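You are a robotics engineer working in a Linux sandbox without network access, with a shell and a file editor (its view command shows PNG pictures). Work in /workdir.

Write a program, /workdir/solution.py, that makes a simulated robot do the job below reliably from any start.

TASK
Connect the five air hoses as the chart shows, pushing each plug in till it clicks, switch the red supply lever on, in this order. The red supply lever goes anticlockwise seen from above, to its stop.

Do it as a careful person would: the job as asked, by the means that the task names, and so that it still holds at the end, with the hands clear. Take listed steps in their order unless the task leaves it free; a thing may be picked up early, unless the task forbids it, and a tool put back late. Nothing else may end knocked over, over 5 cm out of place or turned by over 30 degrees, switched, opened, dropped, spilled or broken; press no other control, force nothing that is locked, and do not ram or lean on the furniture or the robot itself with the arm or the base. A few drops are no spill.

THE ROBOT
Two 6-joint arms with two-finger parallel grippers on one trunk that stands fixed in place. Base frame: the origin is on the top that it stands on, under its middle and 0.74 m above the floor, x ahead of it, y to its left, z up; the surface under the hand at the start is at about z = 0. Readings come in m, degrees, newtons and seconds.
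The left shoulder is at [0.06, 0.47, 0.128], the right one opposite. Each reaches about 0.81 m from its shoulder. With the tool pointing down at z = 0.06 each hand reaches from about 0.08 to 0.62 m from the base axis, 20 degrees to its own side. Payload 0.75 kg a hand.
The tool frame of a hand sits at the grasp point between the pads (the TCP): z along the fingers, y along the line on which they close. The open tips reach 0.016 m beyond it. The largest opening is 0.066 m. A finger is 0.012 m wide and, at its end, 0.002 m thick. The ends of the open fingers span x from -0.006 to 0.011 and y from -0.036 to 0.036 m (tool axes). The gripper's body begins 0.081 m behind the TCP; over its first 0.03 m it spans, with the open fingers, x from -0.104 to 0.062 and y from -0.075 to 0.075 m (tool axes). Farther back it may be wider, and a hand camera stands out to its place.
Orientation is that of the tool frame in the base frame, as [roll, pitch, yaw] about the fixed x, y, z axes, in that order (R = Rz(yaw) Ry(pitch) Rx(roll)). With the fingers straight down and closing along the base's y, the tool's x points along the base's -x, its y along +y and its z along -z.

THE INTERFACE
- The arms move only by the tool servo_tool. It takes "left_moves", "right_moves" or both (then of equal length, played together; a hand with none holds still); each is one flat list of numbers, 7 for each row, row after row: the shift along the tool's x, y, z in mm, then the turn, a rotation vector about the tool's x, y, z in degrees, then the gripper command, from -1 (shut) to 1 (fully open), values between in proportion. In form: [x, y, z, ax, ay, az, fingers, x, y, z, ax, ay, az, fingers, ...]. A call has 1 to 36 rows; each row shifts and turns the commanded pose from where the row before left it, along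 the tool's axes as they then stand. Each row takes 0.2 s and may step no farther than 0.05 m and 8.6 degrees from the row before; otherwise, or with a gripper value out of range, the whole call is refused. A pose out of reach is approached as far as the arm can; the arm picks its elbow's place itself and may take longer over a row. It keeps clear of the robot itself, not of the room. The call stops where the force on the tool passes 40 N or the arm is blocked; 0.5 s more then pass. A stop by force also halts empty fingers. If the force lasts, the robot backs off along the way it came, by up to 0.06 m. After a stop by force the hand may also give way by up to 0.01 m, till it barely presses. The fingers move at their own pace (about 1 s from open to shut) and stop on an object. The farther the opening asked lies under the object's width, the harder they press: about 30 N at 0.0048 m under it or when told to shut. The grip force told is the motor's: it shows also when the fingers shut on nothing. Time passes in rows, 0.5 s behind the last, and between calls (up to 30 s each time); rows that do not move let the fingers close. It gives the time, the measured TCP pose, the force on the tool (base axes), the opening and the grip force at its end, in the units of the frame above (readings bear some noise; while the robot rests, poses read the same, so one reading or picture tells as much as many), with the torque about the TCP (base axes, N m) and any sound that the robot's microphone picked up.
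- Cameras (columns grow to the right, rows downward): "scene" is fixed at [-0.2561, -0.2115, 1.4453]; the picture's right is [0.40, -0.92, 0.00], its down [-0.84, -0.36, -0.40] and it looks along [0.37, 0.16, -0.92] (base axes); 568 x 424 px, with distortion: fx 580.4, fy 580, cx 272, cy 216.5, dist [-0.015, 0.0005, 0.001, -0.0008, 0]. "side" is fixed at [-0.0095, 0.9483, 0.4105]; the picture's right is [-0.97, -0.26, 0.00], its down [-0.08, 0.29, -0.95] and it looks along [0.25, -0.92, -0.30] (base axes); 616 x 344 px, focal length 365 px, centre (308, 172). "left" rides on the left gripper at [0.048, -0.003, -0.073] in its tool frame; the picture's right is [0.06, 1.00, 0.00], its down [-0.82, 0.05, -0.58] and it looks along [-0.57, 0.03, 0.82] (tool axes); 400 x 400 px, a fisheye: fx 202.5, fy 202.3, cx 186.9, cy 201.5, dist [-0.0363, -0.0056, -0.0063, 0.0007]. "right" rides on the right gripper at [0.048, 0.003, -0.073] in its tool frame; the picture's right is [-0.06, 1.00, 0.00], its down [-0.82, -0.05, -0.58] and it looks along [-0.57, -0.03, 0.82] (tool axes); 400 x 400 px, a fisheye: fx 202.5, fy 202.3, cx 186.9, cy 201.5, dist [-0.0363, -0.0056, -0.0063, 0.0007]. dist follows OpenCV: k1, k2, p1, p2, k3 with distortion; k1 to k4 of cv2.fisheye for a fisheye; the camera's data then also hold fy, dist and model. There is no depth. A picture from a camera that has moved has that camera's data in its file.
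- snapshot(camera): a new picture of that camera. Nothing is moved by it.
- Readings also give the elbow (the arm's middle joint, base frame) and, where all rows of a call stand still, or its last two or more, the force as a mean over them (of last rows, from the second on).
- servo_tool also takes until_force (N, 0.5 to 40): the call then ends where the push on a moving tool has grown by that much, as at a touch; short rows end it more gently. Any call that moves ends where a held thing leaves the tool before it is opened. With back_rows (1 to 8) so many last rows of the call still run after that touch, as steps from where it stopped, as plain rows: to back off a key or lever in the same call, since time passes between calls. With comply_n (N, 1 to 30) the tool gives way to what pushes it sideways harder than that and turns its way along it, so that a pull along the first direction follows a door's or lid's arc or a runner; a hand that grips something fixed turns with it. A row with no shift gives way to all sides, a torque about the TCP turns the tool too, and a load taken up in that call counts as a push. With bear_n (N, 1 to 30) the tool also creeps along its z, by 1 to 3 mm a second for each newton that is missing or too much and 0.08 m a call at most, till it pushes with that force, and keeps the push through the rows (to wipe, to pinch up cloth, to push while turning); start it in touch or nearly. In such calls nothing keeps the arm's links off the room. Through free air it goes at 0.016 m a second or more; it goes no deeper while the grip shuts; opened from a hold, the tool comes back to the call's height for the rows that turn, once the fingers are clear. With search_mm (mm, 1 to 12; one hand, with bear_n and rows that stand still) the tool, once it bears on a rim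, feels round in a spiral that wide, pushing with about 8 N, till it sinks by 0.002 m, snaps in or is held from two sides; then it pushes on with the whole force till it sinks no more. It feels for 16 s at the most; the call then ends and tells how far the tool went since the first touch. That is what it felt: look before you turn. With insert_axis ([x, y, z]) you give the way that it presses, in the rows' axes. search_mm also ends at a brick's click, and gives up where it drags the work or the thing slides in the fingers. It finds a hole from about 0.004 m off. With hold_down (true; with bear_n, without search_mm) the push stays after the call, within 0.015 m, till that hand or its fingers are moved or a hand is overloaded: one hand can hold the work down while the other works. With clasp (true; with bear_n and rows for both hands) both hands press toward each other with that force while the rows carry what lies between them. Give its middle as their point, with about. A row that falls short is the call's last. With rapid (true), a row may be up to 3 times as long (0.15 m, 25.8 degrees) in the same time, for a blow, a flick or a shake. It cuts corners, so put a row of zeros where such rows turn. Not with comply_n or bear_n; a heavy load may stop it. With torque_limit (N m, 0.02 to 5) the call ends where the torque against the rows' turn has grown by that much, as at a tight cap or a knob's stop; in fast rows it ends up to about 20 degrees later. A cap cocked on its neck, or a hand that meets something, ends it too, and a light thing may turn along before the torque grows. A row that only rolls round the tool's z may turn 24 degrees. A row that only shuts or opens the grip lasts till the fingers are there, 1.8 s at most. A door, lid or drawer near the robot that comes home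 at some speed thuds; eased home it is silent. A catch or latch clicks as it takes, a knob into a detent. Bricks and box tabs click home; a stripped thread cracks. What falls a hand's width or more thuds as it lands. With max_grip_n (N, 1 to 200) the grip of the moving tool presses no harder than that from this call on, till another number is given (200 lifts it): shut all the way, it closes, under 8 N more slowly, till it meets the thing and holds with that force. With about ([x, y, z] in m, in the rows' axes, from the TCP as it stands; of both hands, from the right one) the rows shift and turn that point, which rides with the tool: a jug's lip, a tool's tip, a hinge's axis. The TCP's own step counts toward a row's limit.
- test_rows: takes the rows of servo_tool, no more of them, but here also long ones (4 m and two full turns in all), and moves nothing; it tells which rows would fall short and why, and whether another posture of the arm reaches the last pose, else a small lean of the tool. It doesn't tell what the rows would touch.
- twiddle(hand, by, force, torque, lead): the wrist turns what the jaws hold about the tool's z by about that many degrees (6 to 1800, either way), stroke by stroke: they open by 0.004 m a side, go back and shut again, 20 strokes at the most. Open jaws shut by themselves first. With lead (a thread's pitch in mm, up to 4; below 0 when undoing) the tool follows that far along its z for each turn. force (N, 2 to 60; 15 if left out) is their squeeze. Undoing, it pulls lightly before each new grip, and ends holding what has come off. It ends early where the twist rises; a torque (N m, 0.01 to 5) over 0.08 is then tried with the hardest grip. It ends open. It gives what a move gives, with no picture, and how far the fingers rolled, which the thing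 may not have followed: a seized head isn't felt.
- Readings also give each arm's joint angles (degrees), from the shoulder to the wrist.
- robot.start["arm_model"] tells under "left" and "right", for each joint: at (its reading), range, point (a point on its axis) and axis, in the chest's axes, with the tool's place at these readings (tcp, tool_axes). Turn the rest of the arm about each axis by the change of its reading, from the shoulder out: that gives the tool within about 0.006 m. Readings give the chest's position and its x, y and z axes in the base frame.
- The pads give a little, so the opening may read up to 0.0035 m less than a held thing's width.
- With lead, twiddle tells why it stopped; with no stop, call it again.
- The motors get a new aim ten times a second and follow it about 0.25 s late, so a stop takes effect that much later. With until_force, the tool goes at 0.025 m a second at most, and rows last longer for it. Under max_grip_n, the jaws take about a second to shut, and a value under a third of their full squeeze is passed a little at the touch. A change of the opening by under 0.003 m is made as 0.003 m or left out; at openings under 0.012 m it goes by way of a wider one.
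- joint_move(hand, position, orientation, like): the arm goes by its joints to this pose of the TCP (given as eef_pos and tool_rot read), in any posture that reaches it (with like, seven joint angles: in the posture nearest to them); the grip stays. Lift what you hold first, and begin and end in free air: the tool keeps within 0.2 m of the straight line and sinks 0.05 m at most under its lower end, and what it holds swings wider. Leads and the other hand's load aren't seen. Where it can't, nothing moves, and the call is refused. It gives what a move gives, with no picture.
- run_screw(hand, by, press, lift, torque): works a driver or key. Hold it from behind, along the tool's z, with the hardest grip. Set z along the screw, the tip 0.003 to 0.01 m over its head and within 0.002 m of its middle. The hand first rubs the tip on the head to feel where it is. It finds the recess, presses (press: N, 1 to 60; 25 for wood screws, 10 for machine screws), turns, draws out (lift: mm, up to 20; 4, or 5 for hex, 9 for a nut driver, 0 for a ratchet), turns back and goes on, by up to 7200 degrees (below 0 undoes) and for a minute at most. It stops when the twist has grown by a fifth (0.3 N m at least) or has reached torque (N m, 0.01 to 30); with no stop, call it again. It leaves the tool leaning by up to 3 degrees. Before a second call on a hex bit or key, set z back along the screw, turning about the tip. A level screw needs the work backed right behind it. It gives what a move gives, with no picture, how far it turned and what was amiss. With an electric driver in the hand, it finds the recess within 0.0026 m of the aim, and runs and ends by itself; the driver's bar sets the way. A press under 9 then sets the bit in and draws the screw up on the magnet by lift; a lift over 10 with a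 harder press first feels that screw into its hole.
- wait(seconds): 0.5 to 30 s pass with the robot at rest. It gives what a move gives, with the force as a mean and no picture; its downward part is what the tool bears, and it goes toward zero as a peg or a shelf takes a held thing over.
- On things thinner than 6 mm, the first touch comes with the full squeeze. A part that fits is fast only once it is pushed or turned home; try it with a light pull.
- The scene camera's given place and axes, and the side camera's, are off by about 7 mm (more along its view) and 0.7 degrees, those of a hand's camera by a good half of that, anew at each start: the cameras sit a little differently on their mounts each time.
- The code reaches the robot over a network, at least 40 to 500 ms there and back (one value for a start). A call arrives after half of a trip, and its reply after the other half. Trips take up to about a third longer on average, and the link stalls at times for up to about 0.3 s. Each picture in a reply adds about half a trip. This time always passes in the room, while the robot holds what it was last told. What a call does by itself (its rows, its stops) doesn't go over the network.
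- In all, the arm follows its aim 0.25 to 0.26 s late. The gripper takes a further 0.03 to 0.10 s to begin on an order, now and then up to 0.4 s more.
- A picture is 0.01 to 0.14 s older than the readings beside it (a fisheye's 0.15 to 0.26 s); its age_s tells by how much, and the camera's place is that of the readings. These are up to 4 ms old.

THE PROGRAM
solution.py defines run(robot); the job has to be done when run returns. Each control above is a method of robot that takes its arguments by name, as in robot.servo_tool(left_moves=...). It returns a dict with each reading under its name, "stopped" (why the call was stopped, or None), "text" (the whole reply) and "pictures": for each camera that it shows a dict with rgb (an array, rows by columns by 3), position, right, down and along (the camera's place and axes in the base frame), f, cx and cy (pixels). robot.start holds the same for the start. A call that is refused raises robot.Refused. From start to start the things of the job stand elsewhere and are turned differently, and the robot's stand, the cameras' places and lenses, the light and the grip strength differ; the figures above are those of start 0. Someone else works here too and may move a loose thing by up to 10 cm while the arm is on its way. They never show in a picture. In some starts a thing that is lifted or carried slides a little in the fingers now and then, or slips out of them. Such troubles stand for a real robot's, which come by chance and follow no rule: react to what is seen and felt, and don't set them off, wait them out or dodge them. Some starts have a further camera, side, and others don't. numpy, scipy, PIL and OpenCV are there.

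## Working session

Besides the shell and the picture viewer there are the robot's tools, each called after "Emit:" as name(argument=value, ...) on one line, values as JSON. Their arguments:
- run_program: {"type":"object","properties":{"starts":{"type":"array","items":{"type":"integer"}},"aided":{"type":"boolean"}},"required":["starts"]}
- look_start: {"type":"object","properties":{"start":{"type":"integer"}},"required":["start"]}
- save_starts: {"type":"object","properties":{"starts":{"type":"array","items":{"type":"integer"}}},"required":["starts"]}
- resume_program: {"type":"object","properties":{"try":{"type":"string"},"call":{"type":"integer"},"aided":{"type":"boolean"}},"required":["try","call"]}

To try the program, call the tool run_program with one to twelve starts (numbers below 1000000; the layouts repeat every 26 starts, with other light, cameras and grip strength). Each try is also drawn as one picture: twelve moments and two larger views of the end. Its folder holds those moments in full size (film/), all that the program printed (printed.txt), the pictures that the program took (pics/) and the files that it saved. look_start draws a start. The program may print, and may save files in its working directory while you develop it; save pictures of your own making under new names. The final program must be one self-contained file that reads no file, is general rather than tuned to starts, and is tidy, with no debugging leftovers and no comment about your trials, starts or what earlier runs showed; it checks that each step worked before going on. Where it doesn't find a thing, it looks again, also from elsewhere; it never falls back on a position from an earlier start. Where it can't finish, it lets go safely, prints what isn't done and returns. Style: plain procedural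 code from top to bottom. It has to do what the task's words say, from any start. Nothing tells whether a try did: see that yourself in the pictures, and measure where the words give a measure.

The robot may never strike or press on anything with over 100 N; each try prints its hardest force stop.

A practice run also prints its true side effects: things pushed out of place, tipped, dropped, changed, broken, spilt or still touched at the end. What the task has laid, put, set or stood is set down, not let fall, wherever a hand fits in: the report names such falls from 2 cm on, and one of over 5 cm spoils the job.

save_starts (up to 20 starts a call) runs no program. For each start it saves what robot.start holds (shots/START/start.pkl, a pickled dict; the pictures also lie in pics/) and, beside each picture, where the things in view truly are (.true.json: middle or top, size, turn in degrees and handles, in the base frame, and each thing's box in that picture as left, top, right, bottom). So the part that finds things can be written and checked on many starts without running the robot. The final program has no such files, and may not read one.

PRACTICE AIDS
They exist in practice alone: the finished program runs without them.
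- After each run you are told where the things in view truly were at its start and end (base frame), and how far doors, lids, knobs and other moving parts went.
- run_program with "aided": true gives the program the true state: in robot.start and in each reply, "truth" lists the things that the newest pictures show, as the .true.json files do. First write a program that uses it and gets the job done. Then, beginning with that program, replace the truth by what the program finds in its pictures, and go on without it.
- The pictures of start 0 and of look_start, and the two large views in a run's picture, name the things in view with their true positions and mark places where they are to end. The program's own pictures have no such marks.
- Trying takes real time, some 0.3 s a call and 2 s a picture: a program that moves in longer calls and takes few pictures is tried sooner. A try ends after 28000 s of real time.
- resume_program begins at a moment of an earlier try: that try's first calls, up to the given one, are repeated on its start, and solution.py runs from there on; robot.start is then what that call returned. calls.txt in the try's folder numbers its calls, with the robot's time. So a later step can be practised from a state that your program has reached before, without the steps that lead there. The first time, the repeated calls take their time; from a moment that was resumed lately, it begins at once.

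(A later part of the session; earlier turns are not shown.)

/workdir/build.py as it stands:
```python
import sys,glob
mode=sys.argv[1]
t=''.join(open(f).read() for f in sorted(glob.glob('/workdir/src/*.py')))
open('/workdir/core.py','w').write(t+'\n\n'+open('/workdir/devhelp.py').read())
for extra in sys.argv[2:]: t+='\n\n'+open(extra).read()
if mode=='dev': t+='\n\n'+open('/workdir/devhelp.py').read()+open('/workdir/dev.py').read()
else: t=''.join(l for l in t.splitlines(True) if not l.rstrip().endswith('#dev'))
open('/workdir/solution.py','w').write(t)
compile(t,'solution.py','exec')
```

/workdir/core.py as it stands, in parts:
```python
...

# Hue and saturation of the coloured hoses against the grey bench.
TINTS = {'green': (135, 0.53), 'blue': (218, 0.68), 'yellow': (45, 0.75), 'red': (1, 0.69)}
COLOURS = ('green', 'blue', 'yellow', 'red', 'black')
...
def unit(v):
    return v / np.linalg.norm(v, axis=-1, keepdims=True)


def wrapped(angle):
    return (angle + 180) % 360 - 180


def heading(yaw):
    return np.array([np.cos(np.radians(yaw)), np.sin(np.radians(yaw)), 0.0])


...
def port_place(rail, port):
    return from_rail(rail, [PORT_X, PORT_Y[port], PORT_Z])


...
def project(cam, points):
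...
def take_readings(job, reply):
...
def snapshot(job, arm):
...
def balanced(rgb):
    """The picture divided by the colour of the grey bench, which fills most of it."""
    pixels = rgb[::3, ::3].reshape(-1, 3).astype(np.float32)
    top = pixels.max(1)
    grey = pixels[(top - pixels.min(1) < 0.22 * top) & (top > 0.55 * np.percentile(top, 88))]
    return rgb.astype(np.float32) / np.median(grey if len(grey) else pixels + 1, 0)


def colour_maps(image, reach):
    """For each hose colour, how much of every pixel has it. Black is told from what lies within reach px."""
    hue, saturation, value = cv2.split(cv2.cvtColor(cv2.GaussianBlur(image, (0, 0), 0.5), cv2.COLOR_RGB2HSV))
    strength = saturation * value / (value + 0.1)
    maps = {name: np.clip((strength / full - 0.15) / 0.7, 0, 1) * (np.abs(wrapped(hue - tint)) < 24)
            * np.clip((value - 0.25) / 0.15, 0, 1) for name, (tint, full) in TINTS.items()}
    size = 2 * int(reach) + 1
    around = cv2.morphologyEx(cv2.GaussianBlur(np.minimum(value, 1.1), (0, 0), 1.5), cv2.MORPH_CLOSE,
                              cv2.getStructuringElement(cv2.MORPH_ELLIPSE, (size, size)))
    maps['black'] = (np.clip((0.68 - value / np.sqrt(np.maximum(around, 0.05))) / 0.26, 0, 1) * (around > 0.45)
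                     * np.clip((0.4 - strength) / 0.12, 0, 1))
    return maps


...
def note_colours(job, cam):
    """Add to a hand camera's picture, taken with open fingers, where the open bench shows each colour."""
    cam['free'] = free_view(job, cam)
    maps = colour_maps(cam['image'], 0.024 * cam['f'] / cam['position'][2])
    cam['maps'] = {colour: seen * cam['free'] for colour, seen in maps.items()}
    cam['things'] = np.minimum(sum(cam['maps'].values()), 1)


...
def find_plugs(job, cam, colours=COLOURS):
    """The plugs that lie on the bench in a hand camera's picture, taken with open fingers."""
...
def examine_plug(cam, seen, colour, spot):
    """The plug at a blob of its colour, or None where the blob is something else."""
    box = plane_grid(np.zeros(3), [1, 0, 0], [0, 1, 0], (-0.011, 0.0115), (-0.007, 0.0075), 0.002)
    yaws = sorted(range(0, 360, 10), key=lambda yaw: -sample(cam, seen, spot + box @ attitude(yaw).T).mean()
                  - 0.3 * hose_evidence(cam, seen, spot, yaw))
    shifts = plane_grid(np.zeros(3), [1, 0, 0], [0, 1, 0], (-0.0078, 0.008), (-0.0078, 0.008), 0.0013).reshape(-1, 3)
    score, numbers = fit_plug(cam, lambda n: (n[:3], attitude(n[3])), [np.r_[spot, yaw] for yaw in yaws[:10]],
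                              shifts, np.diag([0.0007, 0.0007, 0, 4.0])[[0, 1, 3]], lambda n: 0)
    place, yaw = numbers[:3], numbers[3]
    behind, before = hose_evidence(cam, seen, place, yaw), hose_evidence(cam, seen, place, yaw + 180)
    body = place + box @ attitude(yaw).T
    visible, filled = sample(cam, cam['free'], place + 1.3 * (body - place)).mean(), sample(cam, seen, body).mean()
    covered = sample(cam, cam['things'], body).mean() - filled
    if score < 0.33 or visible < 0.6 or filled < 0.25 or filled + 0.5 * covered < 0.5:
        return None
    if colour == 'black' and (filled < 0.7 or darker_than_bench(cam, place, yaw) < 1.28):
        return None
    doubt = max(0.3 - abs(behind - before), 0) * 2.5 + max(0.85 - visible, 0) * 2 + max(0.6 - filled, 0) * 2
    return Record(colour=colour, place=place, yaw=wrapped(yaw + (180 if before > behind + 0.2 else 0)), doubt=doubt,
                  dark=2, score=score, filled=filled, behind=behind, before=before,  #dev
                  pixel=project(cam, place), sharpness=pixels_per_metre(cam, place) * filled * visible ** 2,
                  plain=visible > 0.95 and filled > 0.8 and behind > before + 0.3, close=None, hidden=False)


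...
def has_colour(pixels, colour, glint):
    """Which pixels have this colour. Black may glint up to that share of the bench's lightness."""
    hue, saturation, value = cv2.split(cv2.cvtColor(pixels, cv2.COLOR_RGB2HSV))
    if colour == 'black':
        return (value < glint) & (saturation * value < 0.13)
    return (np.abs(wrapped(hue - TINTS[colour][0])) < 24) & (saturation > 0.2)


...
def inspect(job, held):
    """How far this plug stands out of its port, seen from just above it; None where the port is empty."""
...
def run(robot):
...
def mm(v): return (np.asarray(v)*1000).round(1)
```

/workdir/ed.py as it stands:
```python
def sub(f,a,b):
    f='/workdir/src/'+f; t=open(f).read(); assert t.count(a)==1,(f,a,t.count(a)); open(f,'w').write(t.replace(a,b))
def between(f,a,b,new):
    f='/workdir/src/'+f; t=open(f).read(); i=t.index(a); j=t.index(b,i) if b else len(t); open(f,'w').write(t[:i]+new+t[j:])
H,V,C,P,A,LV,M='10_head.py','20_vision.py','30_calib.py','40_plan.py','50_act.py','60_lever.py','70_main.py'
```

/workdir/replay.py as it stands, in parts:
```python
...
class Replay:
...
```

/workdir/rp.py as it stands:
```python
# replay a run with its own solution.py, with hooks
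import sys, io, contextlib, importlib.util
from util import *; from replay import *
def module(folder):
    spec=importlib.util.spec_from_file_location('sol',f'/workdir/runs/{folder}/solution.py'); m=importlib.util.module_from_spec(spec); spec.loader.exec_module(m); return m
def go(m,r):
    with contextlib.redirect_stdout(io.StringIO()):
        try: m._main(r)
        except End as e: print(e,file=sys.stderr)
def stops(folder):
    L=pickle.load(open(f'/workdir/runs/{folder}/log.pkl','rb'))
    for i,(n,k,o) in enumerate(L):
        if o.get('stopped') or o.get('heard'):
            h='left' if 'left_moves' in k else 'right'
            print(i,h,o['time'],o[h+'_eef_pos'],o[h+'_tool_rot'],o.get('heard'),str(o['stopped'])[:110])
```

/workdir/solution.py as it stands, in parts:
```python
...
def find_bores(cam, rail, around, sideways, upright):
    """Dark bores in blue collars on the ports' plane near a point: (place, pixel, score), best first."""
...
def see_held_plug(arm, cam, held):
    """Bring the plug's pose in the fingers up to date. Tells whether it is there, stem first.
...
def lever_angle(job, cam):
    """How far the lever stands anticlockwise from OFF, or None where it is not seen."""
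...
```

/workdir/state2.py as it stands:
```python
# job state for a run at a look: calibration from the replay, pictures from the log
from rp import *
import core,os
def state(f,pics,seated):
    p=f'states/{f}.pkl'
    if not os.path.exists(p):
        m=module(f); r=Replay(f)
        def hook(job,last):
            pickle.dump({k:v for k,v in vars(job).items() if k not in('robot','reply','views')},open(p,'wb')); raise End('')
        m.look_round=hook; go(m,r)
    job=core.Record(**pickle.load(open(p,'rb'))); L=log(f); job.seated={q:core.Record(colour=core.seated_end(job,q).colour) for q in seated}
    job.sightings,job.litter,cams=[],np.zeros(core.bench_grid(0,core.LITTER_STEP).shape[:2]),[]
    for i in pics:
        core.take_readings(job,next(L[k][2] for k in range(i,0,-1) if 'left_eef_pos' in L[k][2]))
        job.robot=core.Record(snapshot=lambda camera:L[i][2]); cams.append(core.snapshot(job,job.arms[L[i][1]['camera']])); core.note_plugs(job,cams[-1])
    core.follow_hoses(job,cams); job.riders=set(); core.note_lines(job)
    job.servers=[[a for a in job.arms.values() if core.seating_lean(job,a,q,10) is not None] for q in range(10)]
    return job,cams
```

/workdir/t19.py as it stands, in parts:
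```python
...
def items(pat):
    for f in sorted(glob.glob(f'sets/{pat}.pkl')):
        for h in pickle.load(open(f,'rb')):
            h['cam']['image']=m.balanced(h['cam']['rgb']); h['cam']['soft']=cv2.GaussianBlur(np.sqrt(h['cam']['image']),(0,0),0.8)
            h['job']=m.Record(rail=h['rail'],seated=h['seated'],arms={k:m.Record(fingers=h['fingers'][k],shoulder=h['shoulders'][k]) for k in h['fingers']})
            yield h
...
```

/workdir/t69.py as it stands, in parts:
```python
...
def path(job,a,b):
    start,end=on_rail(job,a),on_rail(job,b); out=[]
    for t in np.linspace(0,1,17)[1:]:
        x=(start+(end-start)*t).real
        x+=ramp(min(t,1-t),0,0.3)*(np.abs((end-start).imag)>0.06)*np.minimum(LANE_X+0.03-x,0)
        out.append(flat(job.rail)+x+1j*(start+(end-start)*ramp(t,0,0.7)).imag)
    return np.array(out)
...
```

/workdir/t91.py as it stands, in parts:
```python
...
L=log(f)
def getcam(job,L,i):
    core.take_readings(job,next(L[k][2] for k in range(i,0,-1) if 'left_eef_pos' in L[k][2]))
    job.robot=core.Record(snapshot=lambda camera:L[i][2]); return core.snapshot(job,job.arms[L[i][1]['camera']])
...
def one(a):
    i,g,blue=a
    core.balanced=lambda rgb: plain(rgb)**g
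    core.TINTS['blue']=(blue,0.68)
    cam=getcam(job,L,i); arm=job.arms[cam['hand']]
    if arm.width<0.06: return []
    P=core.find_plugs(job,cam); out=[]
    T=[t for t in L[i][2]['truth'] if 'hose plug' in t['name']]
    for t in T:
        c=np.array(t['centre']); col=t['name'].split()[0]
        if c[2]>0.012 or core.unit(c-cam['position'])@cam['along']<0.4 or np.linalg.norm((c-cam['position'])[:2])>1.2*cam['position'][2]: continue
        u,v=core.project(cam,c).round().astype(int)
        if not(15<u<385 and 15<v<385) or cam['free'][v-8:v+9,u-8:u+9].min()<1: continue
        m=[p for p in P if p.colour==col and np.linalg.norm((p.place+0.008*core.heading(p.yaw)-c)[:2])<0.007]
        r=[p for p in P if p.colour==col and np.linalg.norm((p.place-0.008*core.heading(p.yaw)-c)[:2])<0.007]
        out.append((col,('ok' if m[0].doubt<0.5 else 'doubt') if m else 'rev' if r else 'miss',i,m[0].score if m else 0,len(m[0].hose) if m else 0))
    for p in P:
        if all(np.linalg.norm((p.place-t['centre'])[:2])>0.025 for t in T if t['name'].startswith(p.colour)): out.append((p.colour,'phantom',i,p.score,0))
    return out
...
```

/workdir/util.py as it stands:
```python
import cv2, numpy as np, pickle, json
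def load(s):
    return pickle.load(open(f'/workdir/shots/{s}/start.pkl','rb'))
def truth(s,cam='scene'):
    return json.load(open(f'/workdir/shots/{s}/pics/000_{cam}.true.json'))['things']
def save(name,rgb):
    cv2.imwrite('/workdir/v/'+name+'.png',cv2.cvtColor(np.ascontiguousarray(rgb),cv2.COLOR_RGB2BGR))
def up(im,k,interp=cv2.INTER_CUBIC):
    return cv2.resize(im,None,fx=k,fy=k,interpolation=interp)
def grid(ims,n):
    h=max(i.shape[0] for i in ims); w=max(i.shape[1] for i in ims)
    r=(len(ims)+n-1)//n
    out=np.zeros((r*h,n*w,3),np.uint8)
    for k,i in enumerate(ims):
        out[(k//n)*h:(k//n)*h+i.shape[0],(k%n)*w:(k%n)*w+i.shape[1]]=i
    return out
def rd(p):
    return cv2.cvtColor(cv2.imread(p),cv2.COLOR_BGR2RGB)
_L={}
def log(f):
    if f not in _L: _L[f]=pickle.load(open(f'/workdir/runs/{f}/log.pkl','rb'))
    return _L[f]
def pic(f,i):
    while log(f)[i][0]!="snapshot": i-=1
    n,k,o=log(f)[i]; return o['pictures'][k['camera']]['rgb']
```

```bash
cd /workdir; cat > t92.py <<'E'
from t91 import *
import inspect
src=inspect.getsource(core.examine_plug).replace("    if score < 0.33","    print('   ',colour,place[:2].round(3),round(yaw),'score %.2f vis %.2f filled %.2f cov %.2f beh %.2f bef %.2f'%(score,visible,filled,covered,behind,before))\n    if score < 0.33")
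exec(src,vars(core))
g=float(sys.argv[1]); ims=[]
for i in eval(sys.argv[2]):
    print(i,[(t['name'][:3],t['centre'][:2]) for t in L[i][2]['truth'] if 'hose plug' in t['name'] and t['centre'][2]<0.012]); print(one((i,g,208)))
    cam=getcam(job,L,i); core.note_colours(job,cam)
    ims+=[(np.clip(cam['image'],0,1)*255).astype(np.uint8)]
    m=cam['maps']; ims+=[(np.clip(np.dstack([m['red']+m['yellow']+m['black'],m['green']+m['yellow']+m['black'],m['blue']+m['black']]),0,1)*255).astype(np.uint8)]
save('a',grid(ims,4))
E
python3 t92.py 2.5 "[57,699,713,545]"
```

```text
57 [('gre', [0.358, 0.491]), ('gre', [0.35, 0.125]), ('blu', [0.091, 0.062]), ('blu', [0.126, -0.303]), ('yel', [0.111, 0.278]), ('yel', [0.142, -0.086]), ('red', [0.31, 0.432]), ('red', [0.215, 0.079]), ('bla', [0.29, -0.087]), ('bla', [0.352, -0.448])]
    green [0.35  0.133] 274 score 0.47 vis 1.00 filled 0.98 cov 0.00 beh 1.00 bef 0.00
    green [0.361 0.481] 88 score 0.48 vis 1.00 filled 0.56 cov 0.01 beh 0.56 bef 0.00
    green [0.351 0.165] 88 score 0.42 vis 1.00 filled 0.40 cov 0.08 beh 1.00 bef 1.00
    blue [0.095 0.054] 273 score 0.51 vis 1.00 filled 0.97 cov 0.00 beh 0.00 bef 0.28
    blue [0.091 0.053] 259 score 0.52 vis 1.00 filled 0.99 cov 0.00 beh 0.00 bef 0.01
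    yellow [0.115 0.263] 270 score 0.42 vis 1.00 filled 0.59 cov 0.01 beh 0.00 bef 0.77
    red [0.217 0.087] 86 score 0.54 vis 1.00 filled 0.90 cov 0.00 beh 0.00 bef 0.39
    black [0.35  0.134] 270 score 0.45 vis 1.00 filled 0.00 cov 0.96 beh 0.01 bef 0.06
[('green', 'ok', 57, np.float64(0.4841281869518982), 2), ('green', 'ok', 57, np.float64(0.46878174590425314), 24), ('yellow', 'miss', 57, 0, 0), ('red', 'miss', 57, 0, 0), ('red', 'ok', 57, np.float64(0.5367896928025232), 29)]
699 [('gre', [0.311, 0.479]), ('blu', [0.079, 0.219]), ('blu', [0.098, -0.131]), ('yel', [0.111, 0.278]), ('yel', [0.142, -0.086])]
    green [0.31 0.47] 62 score 0.48 vis 1.00 filled 0.38 cov 0.00 beh 1.00 bef 0.00
    black [0.161 0.497] 270 score 0.45 vis 1.00 filled 0.24 cov 0.06 beh 0.00 bef 0.04
[('green', 'miss', 699, 0, 0)]
713 [('gre', [0.272, 0.421]), ('blu', [0.079, 0.219]), ('blu', [0.098, -0.131]), ('yel', [0.111, 0.278]), ('yel', [0.142, -0.086])]
    green [0.275 0.404] 250 score 0.46 vis 1.00 filled 0.58 cov 0.01 beh 0.10 bef 0.03
    blue [ 0.096 -0.123] 288 score 0.50 vis 1.00 filled 0.78 cov 0.00 beh 0.90 bef 0.00
    blue [0.086 0.209] 67 score 0.48 vis 1.00 filled 0.71 cov 0.15 beh 0.25 bef 0.00
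    blue [0.061 0.015] 303 score 0.40 vis 1.00 filled 0.48 cov 0.01 beh 0.18 bef 0.95
    blue [0.065 0.003] 100 score 0.41 vis 1.00 filled 0.40 cov 0.00 beh 0.66 bef 0.93
    yellow [ 0.142 -0.078] 105 score 0.45 vis 1.00 filled 0.95 cov 0.00 beh 0.00 bef 0.60
    yellow [0.114 0.27 ] 94 score 0.39 vis 1.00 filled 0.47 cov 0.00 beh 0.47 bef 0.00
    black [ 0.028 -0.038] 19 score 0.44 vis 0.84 filled 0.21 cov 0.15 beh 0.40 bef 0.01
    black [0.445 0.514] 263 score 0.49 vis 0.74 filled 0.61 cov 0.01 beh 0.65 bef 0.95
    black [0.148 0.411] 214 score 0.75 vis 0.52 filled 0.42 cov 0.00 beh 0.00 bef 0.15
    black [ 0.061 -0.006] 80 score 0.38 vis 1.00 filled 0.06 cov 0.05 beh 0.00 bef 0.00
    black [0.439 0.494] 264 score 0.50 vis 0.66 filled 0.54 cov 0.01 beh 0.91 bef 0.54
[('green', 'miss', 713, 0, 0), ('blue', 'miss', 713, 0, 0), ('blue', 'ok', 713, np.float64(0.49878275503366665), 29), ('yellow', 'miss', 713, 0, 0), ('yellow', 'ok', 713, np.float64(0.4545954838109728), 29)]
545 [('gre', [0.414, 0.567]), ('gre', [0.161, 0.305]), ('blu', [0.091, 0.062]), ('blu', [0.126, -0.303]), ('yel', [0.111, 0.278]), ('yel', [0.142, -0.086])]
    green [0.412 0.556] 219 score 0.54 vis 1.00 filled 0.81 cov 0.00 beh 0.01 bef 0.52
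    green [0.178 0.311] 47 score 0.48 vis 0.45 filled 0.38 cov 0.02 beh 0.04 bef 0.88
    blue [0.094 0.055] 259 score 0.52 vis 1.00 filled 0.99 cov 0.00 beh 0.00 bef 0.09
    blue [0.092 0.054] 259 score 0.53 vis 1.00 filled 1.00 cov 0.00 beh 0.01 bef 0.05
    yellow [0.114 0.269] 109 score 0.43 vis 1.00 filled 0.76 cov 0.00 beh 0.25 bef 0.00
[('green', 'miss', 545, 0, 0), ('yellow', 'ok', 545, np.float64(0.4269845570584159), 0)]
```

View /workdir/v/a.png

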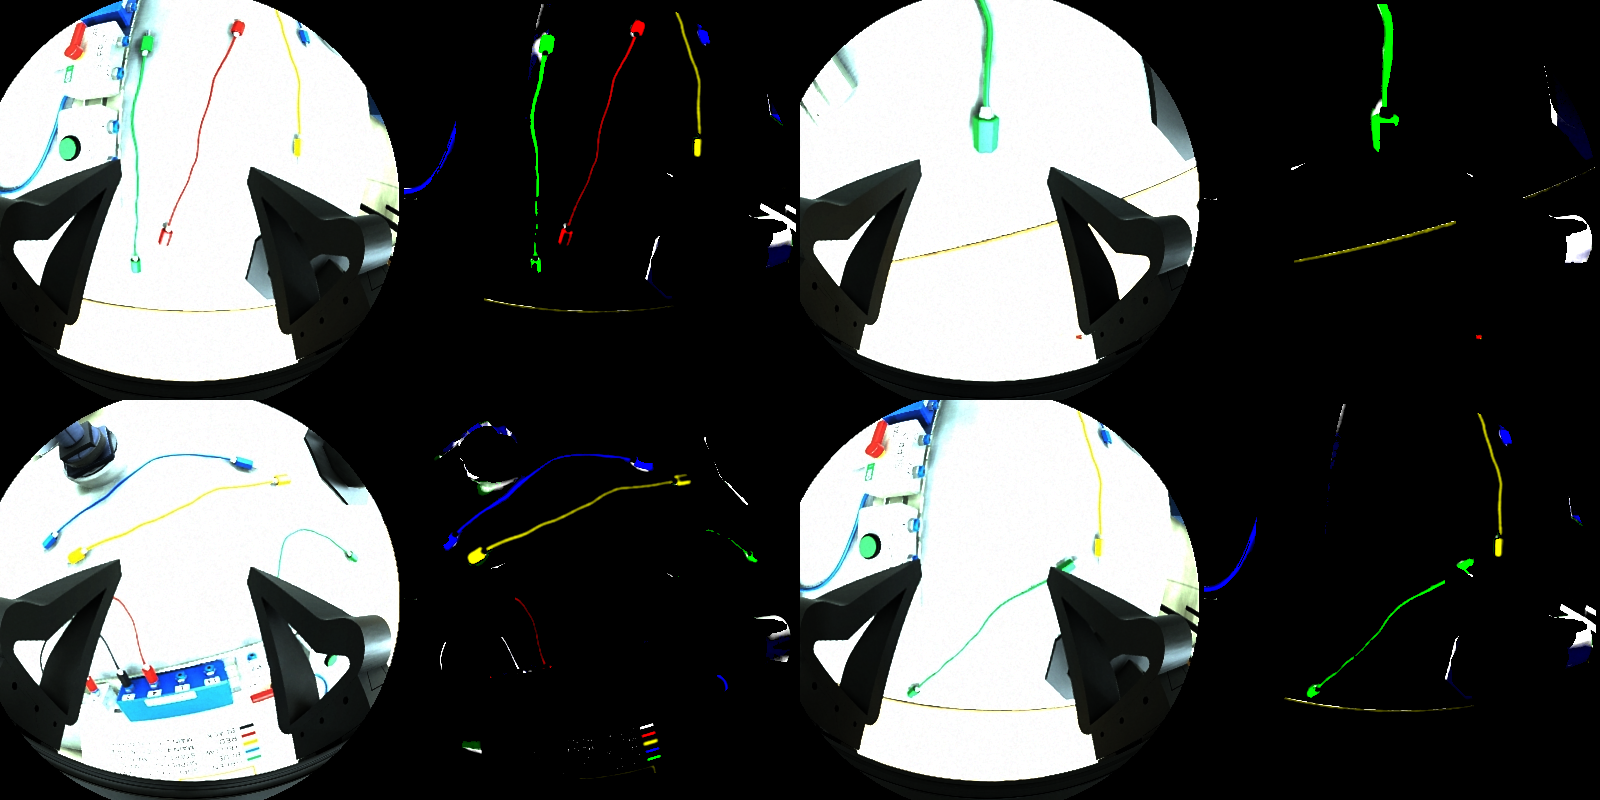

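Emit:
save_starts(starts=[1000,1001,1002,1003,1004,1005,1006,1007,1008,1009,1010,1011,1012,1013,1014,1015,1016,1017,1018,1019])

```text
shots/1000: start.pkl, pics/000_scene.true.json, pics/000_right.true.json, pics/000_left.true.json, pics/000_side.true.json
shots/1001: start.pkl, pics/000_scene.true.json, pics/000_right.true.json, pics/000_left.true.json, pics/000_side.true.json
shots/1002: start.pkl, pics/000_scene.true.json, pics/000_right.true.json, pics/000_left.true.json, pics/000_side.true.json
shots/1003: start.pkl, pics/000_scene.true.json, pics/000_right.true.json, pics/000_left.true.json, pics/000_side.true.json
shots/1004: start.pkl, pics/000_scene.true.json, pics/000_right.true.json, pics/000_left.true.json, pics/000_side.true.json
shots/1005: start.pkl, pics/000_scene.true.json, pics/000_right.true.json, pics/000_left.true.json, pics/000_side.true.json
shots/1006: start.pkl, pics/000_scene.true.json, pics/000_right.true.json, pics/000_left.true.json, pics/000_side.true.json
shots/1007: start.pkl, pics/000_scene.true.json, pics/000_right.true.json, pics/000_left.true.json, pics/000_side.true.json
shots/1008: start.pkl, pics/000_scene.true.json, pics/000_right.true.json, pics/000_left.true.json, pics/000_side.true.json
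shots/1009: start.pkl, pics/000_scene.true.json, pics/000_right.true.json, pics/000_left.true.json, pics/000_side.true.json
shots/1010: start.pkl, pics/000_scene.true.json, pics/000_right.true.json, pics/000_left.true.json, pics/000_side.true.json
shots/1011: start.pkl, pics/000_scene.true.json, pics/000_right.true.json, pics/000_left.true.json, pics/000_side.true.json
shots/1012: start.pkl, pics/000_scene.true.json, pics/000_right.true.json, pics/000_left.true.json, pics/000_side.true.json
shots/1013: start.pkl, pics/000_scene.true.json, pics/000_right.true.json, pics/000_left.true.json, pics/000_side.true.json
shots/1014: start.pkl, pics/000_scene.true.json, pics/000_right.true.json, pics/000_left.true.json, pics/000_side.true.json
shots/1015: start.pkl, pics/000_scene.true.json, pics/000_right.true.json, pics/000_left.true.json, pics/000_side.true.json
shots/1016: start.pkl, pics/000_scene.true.json, pics/000_right.true.json, pics/000_left.true.json, pics/000_side.true.json
shots/1017: start.pkl, pics/000_scene.true.json, pics/000_right.true.json, pics/000_left.true.json, pics/000_side.true.json
shots/1018: start.pkl, pics/000_scene.true.json, pics/000_right.true.json, pics/000_left.true.json, pics/000_side.true.json
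shots/1019: start.pkl, pics/000_scene.true.json, pics/000_right.true.json, pics/000_left.true.json, pics/000_side.true.json
```

```bash
cd /workdir; cat > t93.py <<'E'
from util import *; import glob,os,sys
def bench(rgb):
    p=rgb[::3,::3].reshape(-1,3).astype(np.float32); top=p.max(1)
    g=p[(top-p.min(1)<0.22*top)&(top>0.55*np.percentile(top,88))]
    return np.median(g,0).max(), (g.max(1)>247).mean()
lo=int(sys.argv[1]); out=[]
for d in sorted(int(os.path.basename(x)) for x in glob.glob('shots/*')):
    if d<lo: continue
    s=load(d); out.append((d,{c:int(bench(p['rgb'])[0]) for c,p in s['pictures'].items()}))
for c in ('left','right','scene'):
    print(c,sorted((v[c],d) for d,v in out)[:4],sorted((v[c],d) for d,v in out)[-6:])
print(len(out))
E
python3 t93.py 0; python3 - <<'E'
import sys; sys.path.insert(0,'/workdir')
from util import *
s=log('034_start351')[0][2]
save('a',grid([p['rgb'] for p in s['pictures'].values()],2))
E
```

```text
left [(101, 6), (113, 1005), (116, 7), (116, 16)] [(153, 1018), (160, 20), (161, 9), (163, 22), (164, 1011), (167, 17)]
right [(93, 14), (107, 24), (110, 11), (110, 1001)] [(153, 1010), (154, 12), (162, 1), (162, 1019), (168, 1016), (168, 1017)]
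scene [(90, 1001), (94, 1007), (97, 1012), (104, 10)] [(138, 20), (139, 1006), (148, 12), (150, 1019), (156, 1015), (159, 7)]
46
```

View /workdir/v/a.png

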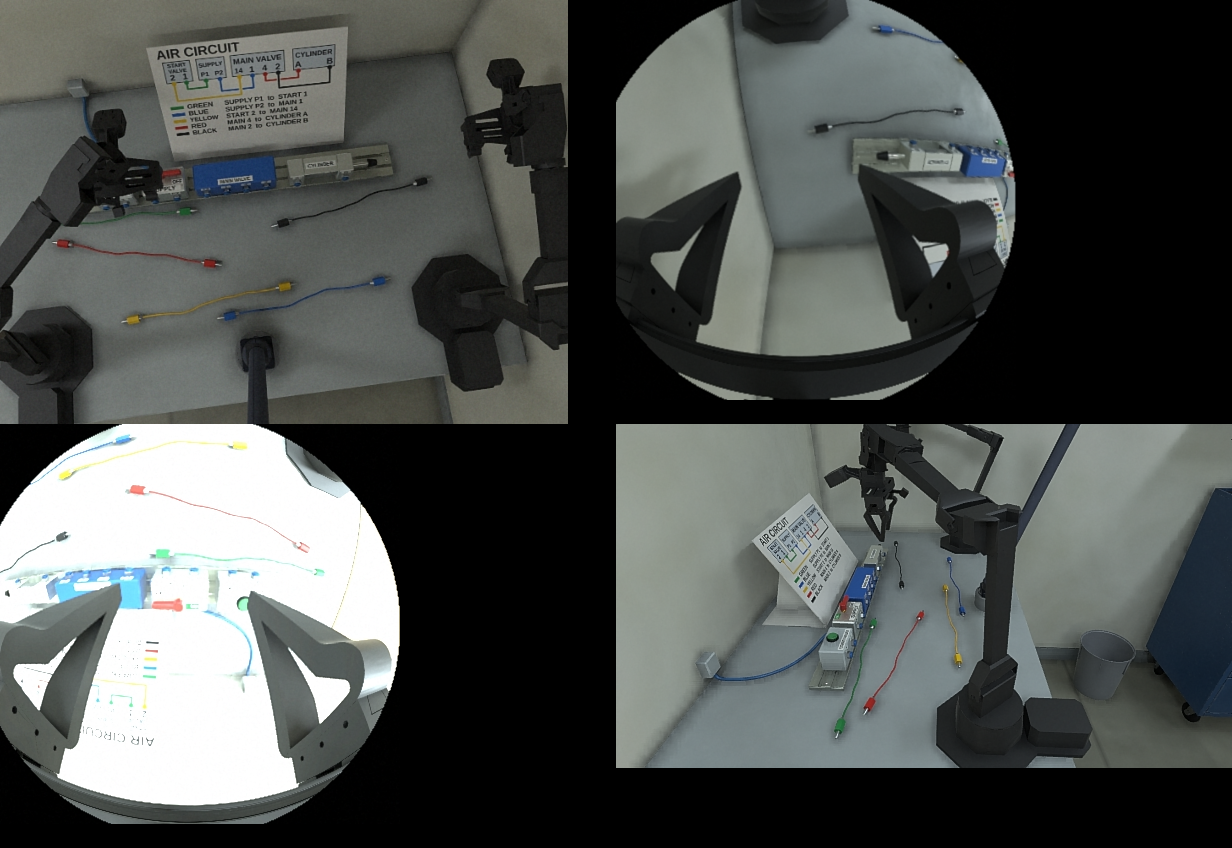

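```bash
cd /workdir; cp -r src src_034; python3 - <<'E'
from ed import *
sub(H,"""# Hue and saturation of the coloured hoses against the grey bench.
TINTS = {'green': (135, 0.53), 'blue': (218, 0.68), 'yellow': (45, 0.75), 'red': (1, 0.69)}""",
"""# Hue, its spread and the saturation of the coloured hoses against the grey bench.
TINTS = {'green': (142, 31, 0.53), 'blue': (210, 32, 0.68), 'yellow': (45, 24, 0.75), 'red': (1, 24, 0.69)}""")
sub(V,'''    """The picture divided by the colour of the grey bench, which fills most of it."""''',
'''    """The picture divided by the colour of the grey bench, which fills most of it.

    Where the bench is burnt out to white, the pale colours are deepened again.
    """''')
sub(V,"""    return rgb.astype(np.float32) / np.median(grey if len(grey) else pixels + 1, 0)""",
"""    grey = grey if len(grey) else pixels + 1
    power = np.interp((grey.min(1) > 240).mean(), [0.3, 0.7], [1.0, 2.3])
    return (rgb.astype(np.float32) / np.median(grey, 0)) ** np.float32(power)""")
sub(V,"""(np.abs(wrapped(hue - tint)) < 24)
            * np.clip((value - 0.25) / 0.15, 0, 1) for name, (tint, full) in TINTS.items()}""",
"""(np.abs(wrapped(hue - tint)) < spread)
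            * np.clip((value - 0.25) / 0.15, 0, 1) for name, (tint, spread, full) in TINTS.items()}""")
sub(V,"""    return (np.abs(wrapped(hue - TINTS[colour][0])) < 24) & (saturation > 0.2)""",
"""    tint, spread, _ = TINTS[colour]
    return (np.abs(wrapped(hue - tint)) < spread) & (saturation > 0.2)""")
E
python3 build.py dev; cp solution.py /tmp/devsol.py; cp final_030.py solution.py; grep -n TINTS src/*
cat > t94.py <<'E'
# plug finding against truth, calibration redone with the present code on the logged survey pictures
import os; os.environ['OMP_NUM_THREADS']='1'; os.environ['OPENBLAS_NUM_THREADS']='1'
from rp import *
import core,cv2,collections
cv2.setNumThreads(1)
f,hand,gain,every=sys.argv[1],sys.argv[2],float(sys.argv[3]),int(sys.argv[4])
if len(sys.argv)>5: exec(sys.argv[5])
r=Replay(f,loose=True); L=r.log
for n,k,o in L:
    if gain!=1 and hand in o.get('pictures',{}): p=o['pictures'][hand]; p['rgb']=np.clip(p['rgb']*gain,0,255).astype(np.uint8)
box={}
def hook(job,last): box['job']=job; raise End('')
core.look_round=hook
with contextlib.redirect_stdout(io.StringIO()):
    try: core.run(r)
    except End: pass
job=box['job']; print('calls',r.i,'views',len(job.views),'marks',len(job.marks),'rail',job.rail.round(4),'corners',np.round(job.arms[hand].corner_pixels,1).tolist())
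def getcam(i):
    core.take_readings(job,next(L[k][2] for k in range(i,0,-1) if 'left_eef_pos' in L[k][2]))
    job.robot=core.Record(snapshot=lambda camera:L[i][2]); return core.snapshot(job,job.arms[L[i][1]['camera']])
piv=np.array([t['pivot'] for t in L[0][2]['truth'] if 'lever' in t['name']][0]); off=np.r_[job.rail[:2]-piv[:2],0]; print('pivot err',core.mm(off))
def one(i):
    cam=getcam(i); arm=job.arms[cam['hand']]
    if arm.width<0.06: return []
    T=[t for t in L[i][2]['truth'] if 'hose plug' in t['name']]
    job.seated={}
    for t in T:
        for q in range(10):
            if np.linalg.norm(core.port_place(job.rail,q)-t['centre'])<0.015: job.seated[q]=core.Record(colour=t['name'].split()[0])
    P=core.find_plugs(job,cam); out=[]
    for t in T:
        c=np.array(t['centre']); col=t['name'].split()[0]
        if c[2]>0.012 or core.unit(c-cam['position'])@cam['along']<0.4 or np.linalg.norm((c-cam['position'])[:2])>1.2*cam['position'][2]: continue
        u,v=core.project(cam,c).round().astype(int)
        if not(15<u<385 and 15<v<385) or cam['free'][v-8:v+9,u-8:u+9].min()<1: continue
        m=[p for p in P if p.colour==col and np.linalg.norm((p.place+0.008*core.heading(p.yaw)-c)[:2])<0.009]
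        rv=[p for p in P if p.colour==col and np.linalg.norm((p.place-0.008*core.heading(p.yaw)-c)[:2])<0.009]
        out.append((col,('ok' if m[0].doubt<0.5 else 'doubt') if m else 'rev' if rv else 'miss',i,m[0].score if m else 0,len(m[0].hose) if m else 0))
    for p in P:
        if all(np.linalg.norm((p.place-t['centre'])[:2])>0.025 for t in T if t['name'].startswith(p.colour)): out.append((p.colour,'phantom'+'?'*bool(p.doubt>=0.5),i,p.score,0))
    return out
I=[i for i,(n,k,o) in enumerate(L) if n=='snapshot' and k['camera']==hand][::every]
R=sum(map(one,I),[])
print(f,hand,gain,dict(collections.Counter(r[1] for r in R)),'score',np.percentile([r[3] for r in R if r[1]=='ok'],[5,50]).round(2),'hose',np.mean([r[4] for r in R if r[1]=='ok']).round(1),[(r[0][:3],r[1],r[2]) for r in R if r[1]!='ok'][:22],flush=True)
E
OLD="core.TINTS.update(green=(135,24,.53),blue=(218,24,.68))"
(python3 t94.py 034_start351 left 1 3 > o1.txt 2>&1; python3 t94.py 034_start348 left 2.3 2 >> o1.txt 2>&1;  python3 t94.py 034_start348 left 1.7 2 >> o1.txt 2>&1) & (python3 t94.py 034_start348 left 1 2 > o2.txt 2>&1; python3 t94.py 034_start348 left 1 2 "$OLD" >> o2.txt 2>&1); wait; cat o1.txt o2.txt
```

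```text
src/10_head.py:21:TINTS = {'green': (142, 31, 0.53), 'blue': (210, 32, 0.68), 'yellow': (45, 24, 0.75), 'red': (1, 24, 0.69)}
src/20_vision.py:23:            * np.clip((value - 0.25) / 0.15, 0, 1) for name, (tint, spread, full) in TINTS.items()}
src/20_vision.py:432:    tint, spread, _ = TINTS[colour]
calls 41 views 25 marks 9 rail [ 0.4211  0.1669 -0.1084] corners [[118.6, 159.1], [250.1, 166.9]]
pivot err [ 2.1 -2.1  0. ]
034_start351 left 1.0 {'ok': 152, 'rev': 4, 'miss': 13, 'phantom?': 7, 'phantom': 4, 'doubt': 6} score [0.39 0.46] hose 20.2 [('yel', 'rev', 17), ('yel', 'rev', 23), ('red', 'miss', 57), ('gre', 'phantom?', 57), ('red', 'miss', 135), ('red', 'miss', 213), ('gre', 'phantom?', 213), ('yel', 'miss', 405), ('gre', 'phantom', 405), ('yel', 'miss', 482), ('gre', 'phantom?', 482), ('yel', 'doubt', 530), ('blu', 'phantom?', 553), ('yel', 'doubt', 600), ('blu', 'phantom?', 600), ('blu', 'phantom', 665), ('blu', 'miss', 689), ('yel', 'rev', 716), ('blu', 'phantom?', 716), ('blu', 'phantom?', 716), ('blu', 'phantom', 739), ('blu', 'phantom', 739)]
calls 41 views 28 marks 10 rail [0.4179 0.171  0.111 ] corners [[116.6, 154.9], [250.1, 161.9]]
pivot err [-1.1  2.   0. ]
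034_start348 left 2.3 {'ok': 55, 'phantom?': 12, 'phantom': 18, 'rev': 3, 'miss': 1} score [0.47 0.54] hose 21.3 [('gre', 'phantom?', 9), ('yel', 'phantom?', 13), ('yel', 'phantom', 13), ('gre', 'rev', 17), ('yel', 'phantom?', 21), ('bla', 'phantom', 21), ('yel', 'phantom?', 47), ('yel', 'phantom', 51), ('red', 'phantom?', 51), ('blu', 'phantom', 88), ('yel', 'phantom?', 88), ('bla', 'phantom', 88), ('gre', 'miss', 103), ('yel', 'phantom', 103), ('bla', 'rev', 139), ('yel', 'phantom?', 139), ('yel', 'phantom?', 165), ('red', 'phantom', 165), ('bla', 'rev', 234), ('blu', 'phantom?', 244), ('blu', 'phantom', 295), ('yel', 'phantom?', 295)]
calls 41 views 28 marks 10 rail [0.4179 0.171  0.0946] corners [[117.1, 154.9], [250.1, 161.6]]
pivot err [-1.1  2.   0. ]
034_start348 left 1.7 {'ok': 53, 'rev': 3, 'miss': 3, 'phantom': 2, 'phantom?': 2} score [0.42 0.49] hose 22.1 [('gre', 'rev', 17), ('red', 'miss', 21), ('blu', 'phantom', 88), ('gre', 'miss', 103), ('yel', 'miss', 139), ('bla', 'rev', 139), ('bla', 'rev', 234), ('red', 'phantom?', 234), ('red', 'phantom', 234), ('blu', 'phantom?', 338)]
calls 41 views 28 marks 10 rail [0.4181 0.171  0.0948] corners [[117.1, 154.9], [250.1, 161.6]]
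pivot err [-0.9  2.   0. ]
034_start348 left 1.0 {'ok': 54, 'rev': 3, 'miss': 2, 'phantom?': 1} score [0.42 0.48] hose 23.2 [('gre', 'rev', 17), ('red', 'miss', 21), ('gre', 'miss', 103), ('bla', 'rev', 139), ('bla', 'rev', 234), ('blu', 'phantom?', 338)]
calls 41 views 28 marks 10 rail [0.4181 0.171  0.0948] corners [[117.1, 154.9], [250.1, 161.6]]
pivot err [-0.9  2.   0. ]
034_start348 left 1.0 {'ok': 54, 'rev': 3, 'miss': 2, 'phantom?': 1} score [0.42 0.48] hose 23.2 [('gre', 'rev', 17), ('red', 'miss', 21), ('gre', 'miss', 103), ('bla', 'rev', 139), ('bla', 'rev', 234), ('blu', 'phantom?', 338)]
```

```bash
cd /workdir; for p in 1.8; do S="import inspect;exec(inspect.getsource(core.balanced).replace('2.3]','$p]'),vars(core))"; (python3 t94.py 034_start351 left 1 3 "$S" > o1.txt 2>&1) & (python3 t94.py 034_start348 left 2.3 2 "$S" > o2.txt 2>&1; python3 t94.py 034_start348 left 3.0 2 "$S" >> o2.txt 2>&1; python3 t94.py 034_start348 left 3.0 2  >> o2.txt 2>&1); wait; grep -h "^034" o1.txt o2.txt | cut -c1-420; done
```

```text
034_start351 left 1.0 {'ok': 150, 'miss': 15, 'rev': 3, 'phantom': 1, 'doubt': 7, 'phantom?': 1} score [0.37 0.43] hose 16.9 [('yel', 'miss', 17), ('yel', 'rev', 23), ('red', 'miss', 57), ('red', 'miss', 135), ('red', 'miss', 213), ('yel', 'miss', 405), ('gre', 'phantom', 405), ('yel', 'miss', 482), ('yel', 'doubt', 530), ('yel', 'doubt', 600), ('blu', 'miss', 689), ('yel', 'rev', 716), ('blu', 'phantom?', 739), ('ye
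034_start348 left 2.3 {'ok': 55, 'phantom?': 7, 'rev': 3, 'phantom': 5, 'miss': 1} score [0.44 0.51] hose 20.5 [('yel', 'phantom?', 13), ('gre', 'rev', 17), ('red', 'phantom?', 21), ('yel', 'phantom?', 47), ('red', 'phantom?', 51), ('blu', 'phantom', 88), ('gre', 'miss', 103), ('yel', 'phantom', 103), ('bla', 'rev', 139), ('blu', 'phantom', 165), ('yel', 'phantom?', 165), ('bla', 'rev', 234), ('blu', 'phantom?', 244)
034_start348 left 3.0 {'ok': 48, 'miss': 9, 'rev': 3, 'phantom?': 1} score [0.4  0.47] hose 12.9 [('yel', 'miss', 13), ('gre', 'rev', 17), ('red', 'miss', 17), ('red', 'miss', 21), ('gre', 'miss', 103), ('yel', 'miss', 139), ('bla', 'rev', 139), ('yel', 'miss', 234), ('yel', 'miss', 234), ('red', 'miss', 234), ('bla', 'rev', 234), ('red', 'miss', 332), ('blu', 'phantom?', 338)]
034_start348 left 3.0 {'ok': 48, 'rev': 4, 'miss': 7, 'phantom?': 1} score [0.43 0.51] hose 14.7 [('gre', 'rev', 17), ('red', 'miss', 21), ('yel', 'rev', 88), ('gre', 'miss', 103), ('bla', 'rev', 139), ('yel', 'miss', 234), ('yel', 'miss', 234), ('red', 'miss', 234), ('bla', 'rev', 234), ('red', 'miss', 332), ('blu', 'phantom?', 338), ('red', 'miss', 375)]
```

```bash
cd /workdir; python3 - <<'E'
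from ed import *
sub(V,"[0.3, 0.7], [1.0, 2.3])","[0.3, 0.8], [1.0, 2.0])")
E
python3 build.py dev; cat > t95.py <<'E'
from t91 import *
for i,col,pitch in ((577,'green',10),(775,'blue',20),(903,'green',10),(1027,'green',10)):
    cam=getcam(job,L,i); arm=job.arms['left']; arm.doubts=0
    held=core.Record(arm=arm,colour=col,numbers=np.array([0.002,0,0.010,0,pitch,0]),stem_first=False)
    print(i,core.see_held_plug(arm,cam,held),held.note,core.mm(held.numbers[:3]),held.numbers[3:].round(1),[ (q,[round(float(b[2]),2) for b in core.find_bores(cam,job.rail,core.port_place(job.rail,q),0.007,0.007)]) for q in range(6) if np.linalg.norm(core.port_place(job.rail,q)-cam['position'])<0.16])
for i in (5,9,47,57,73): print(i,core.lever_angle(job,getcam(job,L,i)))
E
python3 t95.py; grep -n "re-push\|allowed in" solution.py
```

```text
577 True score 0.49 body 1.00 hose 0.80 [ 2.4 -0.4  9.6] [ 0. 10.  1.] [(1, []), (2, [0.93]), (3, [])]
775 True score 0.46 body 1.00 hose 0.85 [-0.1 -0.1 10.7] [ 0.  20.  -0.2] [(4, []), (5, [0.9])]
903 True score 0.44 body 1.00 hose 0.80 [ 0.7  0.2 12.8] [ 0.  10.   1.7] []
1027 True score 0.47 body 1.00 hose 0.80 [ 2.4  0.5 10.6] [ 0.  10.   1.5] [(0, []), (1, [0.92]), (2, [])]
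5 -2.0
9 2.0
47 -4.0
57 -7.5
73 -8.0
1951:    for allowed in (0.0014, 0.0022, 0.0022):
```

Emit:
run_program(starts=[351,377])

```text
start 351: the program ran to its end; ended at 1577 s after 788 calls; force stops 0; side effects: none; picture: runs/036_start351/film.png
truly, at the start (base frame, m): green air hose middle [0.354, 0.308, 0.003]; green hose plug middle [0.358, 0.491, 0.008], turned 94.0 degrees; green hose plug middle [0.35, 0.125, 0.008], turned 36.0 degrees; blue air hose middle [0.109, -0.121, 0.003]; blue hose plug middle [0.091, 0.062, 0.008], turned 72.0 degrees; blue hose plug middle [0.126, -0.303, 0.008], turned 42.0 degrees; yellow air hose middle [0.126, 0.096, 0.003]; yellow hose plug middle [0.111, 0.278, 0.008], turned 51.0 degrees; yellow hose plug middle [0.142, -0.086, 0.008], turned 65.0 degrees; red air hose middle [0.262, 0.255, 0.003]; red hose plug middle [0.31, 0.432, 0.008], turned 45.0 degrees; red hose plug middle [0.215, 0.079, 0.008], turned 30.0 degrees; black air hose middle [0.321, -0.268, 0.003]; black hose plug middle [0.29, -0.087, 0.008], turned 105.0 degrees; black hose plug middle [0.352, -0.448, 0.008], turned 47.0 degrees; red supply lever middle [0.419, 0.155, 0.09], turned to 0.0 degrees (shut 0.0, open 90.0)
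truly, at the end (base frame, m): green air hose middle [0.263, 0.234, 0.024]; green hose plug middle [0.362, 0.264, 0.045], turned -86.0 degrees; green hose plug middle [0.362, 0.194, 0.045], turned 167.0 degrees; blue air hose middle [0.265, 0.092, 0.026]; blue hose plug middle [0.362, 0.144, 0.045], turned 29.0 degrees; blue hose plug middle [0.362, 0.027, 0.045], turned 110.0 degrees; yellow air hose middle [0.284, 0.194, 0.035]; yellow hose plug middle [0.362, 0.309, 0.045], turned -52.0 degrees; yellow hose plug middle [0.362, 0.074, 0.045], turned 49.0 degrees; red air hose middle [0.265, -0.082, 0.028]; red hose plug middle [0.362, -0.019, 0.045], turned 42.0 degrees; red hose plug middle [0.362, -0.139, 0.045], turned -104.0 degrees; black air hose middle [0.273, -0.156, 0.029]; black hose plug middle [0.362, -0.066, 0.045], turned 88.0 degrees; black hose plug middle [0.362, -0.253, 0.045], turned -167.0 degrees; red supply lever middle [0.433, 0.169, 0.09], turned to 90.0 degrees (shut 0.0, open 90.0)
truly, parts that move: red supply lever turns from 0 (shut) to 90 (open) degrees: 0 at the start, 0 to 90 on the way, 90 at the end
seated 10 notseated 0 stops 2 | All five hoses are connected and the supply is on. | cpu 131 wall 1984 rss 337

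start 377: the program ran to its end; ended at 1101 s after 616 calls; force stops 0; side effects: none; picture: runs/036_start377/film.png
truly, at the start (base frame, m): green air hose middle [0.354, 0.308, 0.003]; green hose plug middle [0.358, 0.491, 0.008], turned 94.0 degrees; green hose plug middle [0.35, 0.125, 0.008], turned 36.0 degrees; blue air hose middle [0.109, -0.121, 0.003]; blue hose plug middle [0.091, 0.062, 0.008], turned 72.0 degrees; blue hose plug middle [0.126, -0.303, 0.008], turned 42.0 degrees; yellow air hose middle [0.126, 0.096, 0.003]; yellow hose plug middle [0.111, 0.278, 0.008], turned 51.0 degrees; yellow hose plug middle [0.142, -0.086, 0.008], turned 65.0 degrees; red air hose middle [0.262, 0.255, 0.003]; red hose plug middle [0.31, 0.432, 0.008], turned 45.0 degrees; red hose plug middle [0.215, 0.079, 0.008], turned 30.0 degrees; black air hose middle [0.321, -0.268, 0.003]; black hose plug middle [0.29, -0.087, 0.008], turned 105.0 degrees; black hose plug middle [0.352, -0.448, 0.008], turned 47.0 degrees; red supply lever middle [0.419, 0.155, 0.09], turned to 0.0 degrees (shut 0.0, open 90.0)
truly, at the end (base frame, m): green air hose middle [0.263, 0.234, 0.024]; green hose plug middle [0.362, 0.264, 0.045], turned -94.0 degrees; green hose plug middle [0.362, 0.194, 0.045], turned 132.0 degrees; blue air hose middle [0.265, 0.09, 0.026]; blue hose plug middle [0.362, 0.144, 0.045], turned 90.0 degrees; blue hose plug middle [0.362, 0.027, 0.045], turned 87.0 degrees; yellow air hose middle [0.283, 0.189, 0.035]; yellow hose plug middle [0.362, 0.309, 0.045], turned 91.0 degrees; yellow hose plug middle [0.362, 0.074, 0.045], turned 89.0 degrees; red air hose middle [0.275, -0.051, 0.025]; red hose plug middle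 [0.361, -0.019, 0.045], turned 91.0 degrees; red hose plug middle [0.361, -0.139, 0.045], turned -85.0 degrees; black air hose middle [0.276, -0.164, 0.032]; black hose plug middle [0.362, -0.066, 0.045], turned -70.0 degrees; black hose plug middle [0.362, -0.253, 0.045], turned 50.0 degrees; red supply lever middle [0.433, 0.169, 0.09], turned to 90.0 degrees (shut 0.0, open 90.0)
truly, parts that move: red supply lever turns from 0 (shut) to 90 (open) degrees: 0 at the start, 0 to 90 on the way, 90 at the end
seated 10 notseated 1 stops 5 | All five hoses are connected and the supply is on. | cpu 86 wall 1623 rss 287
```

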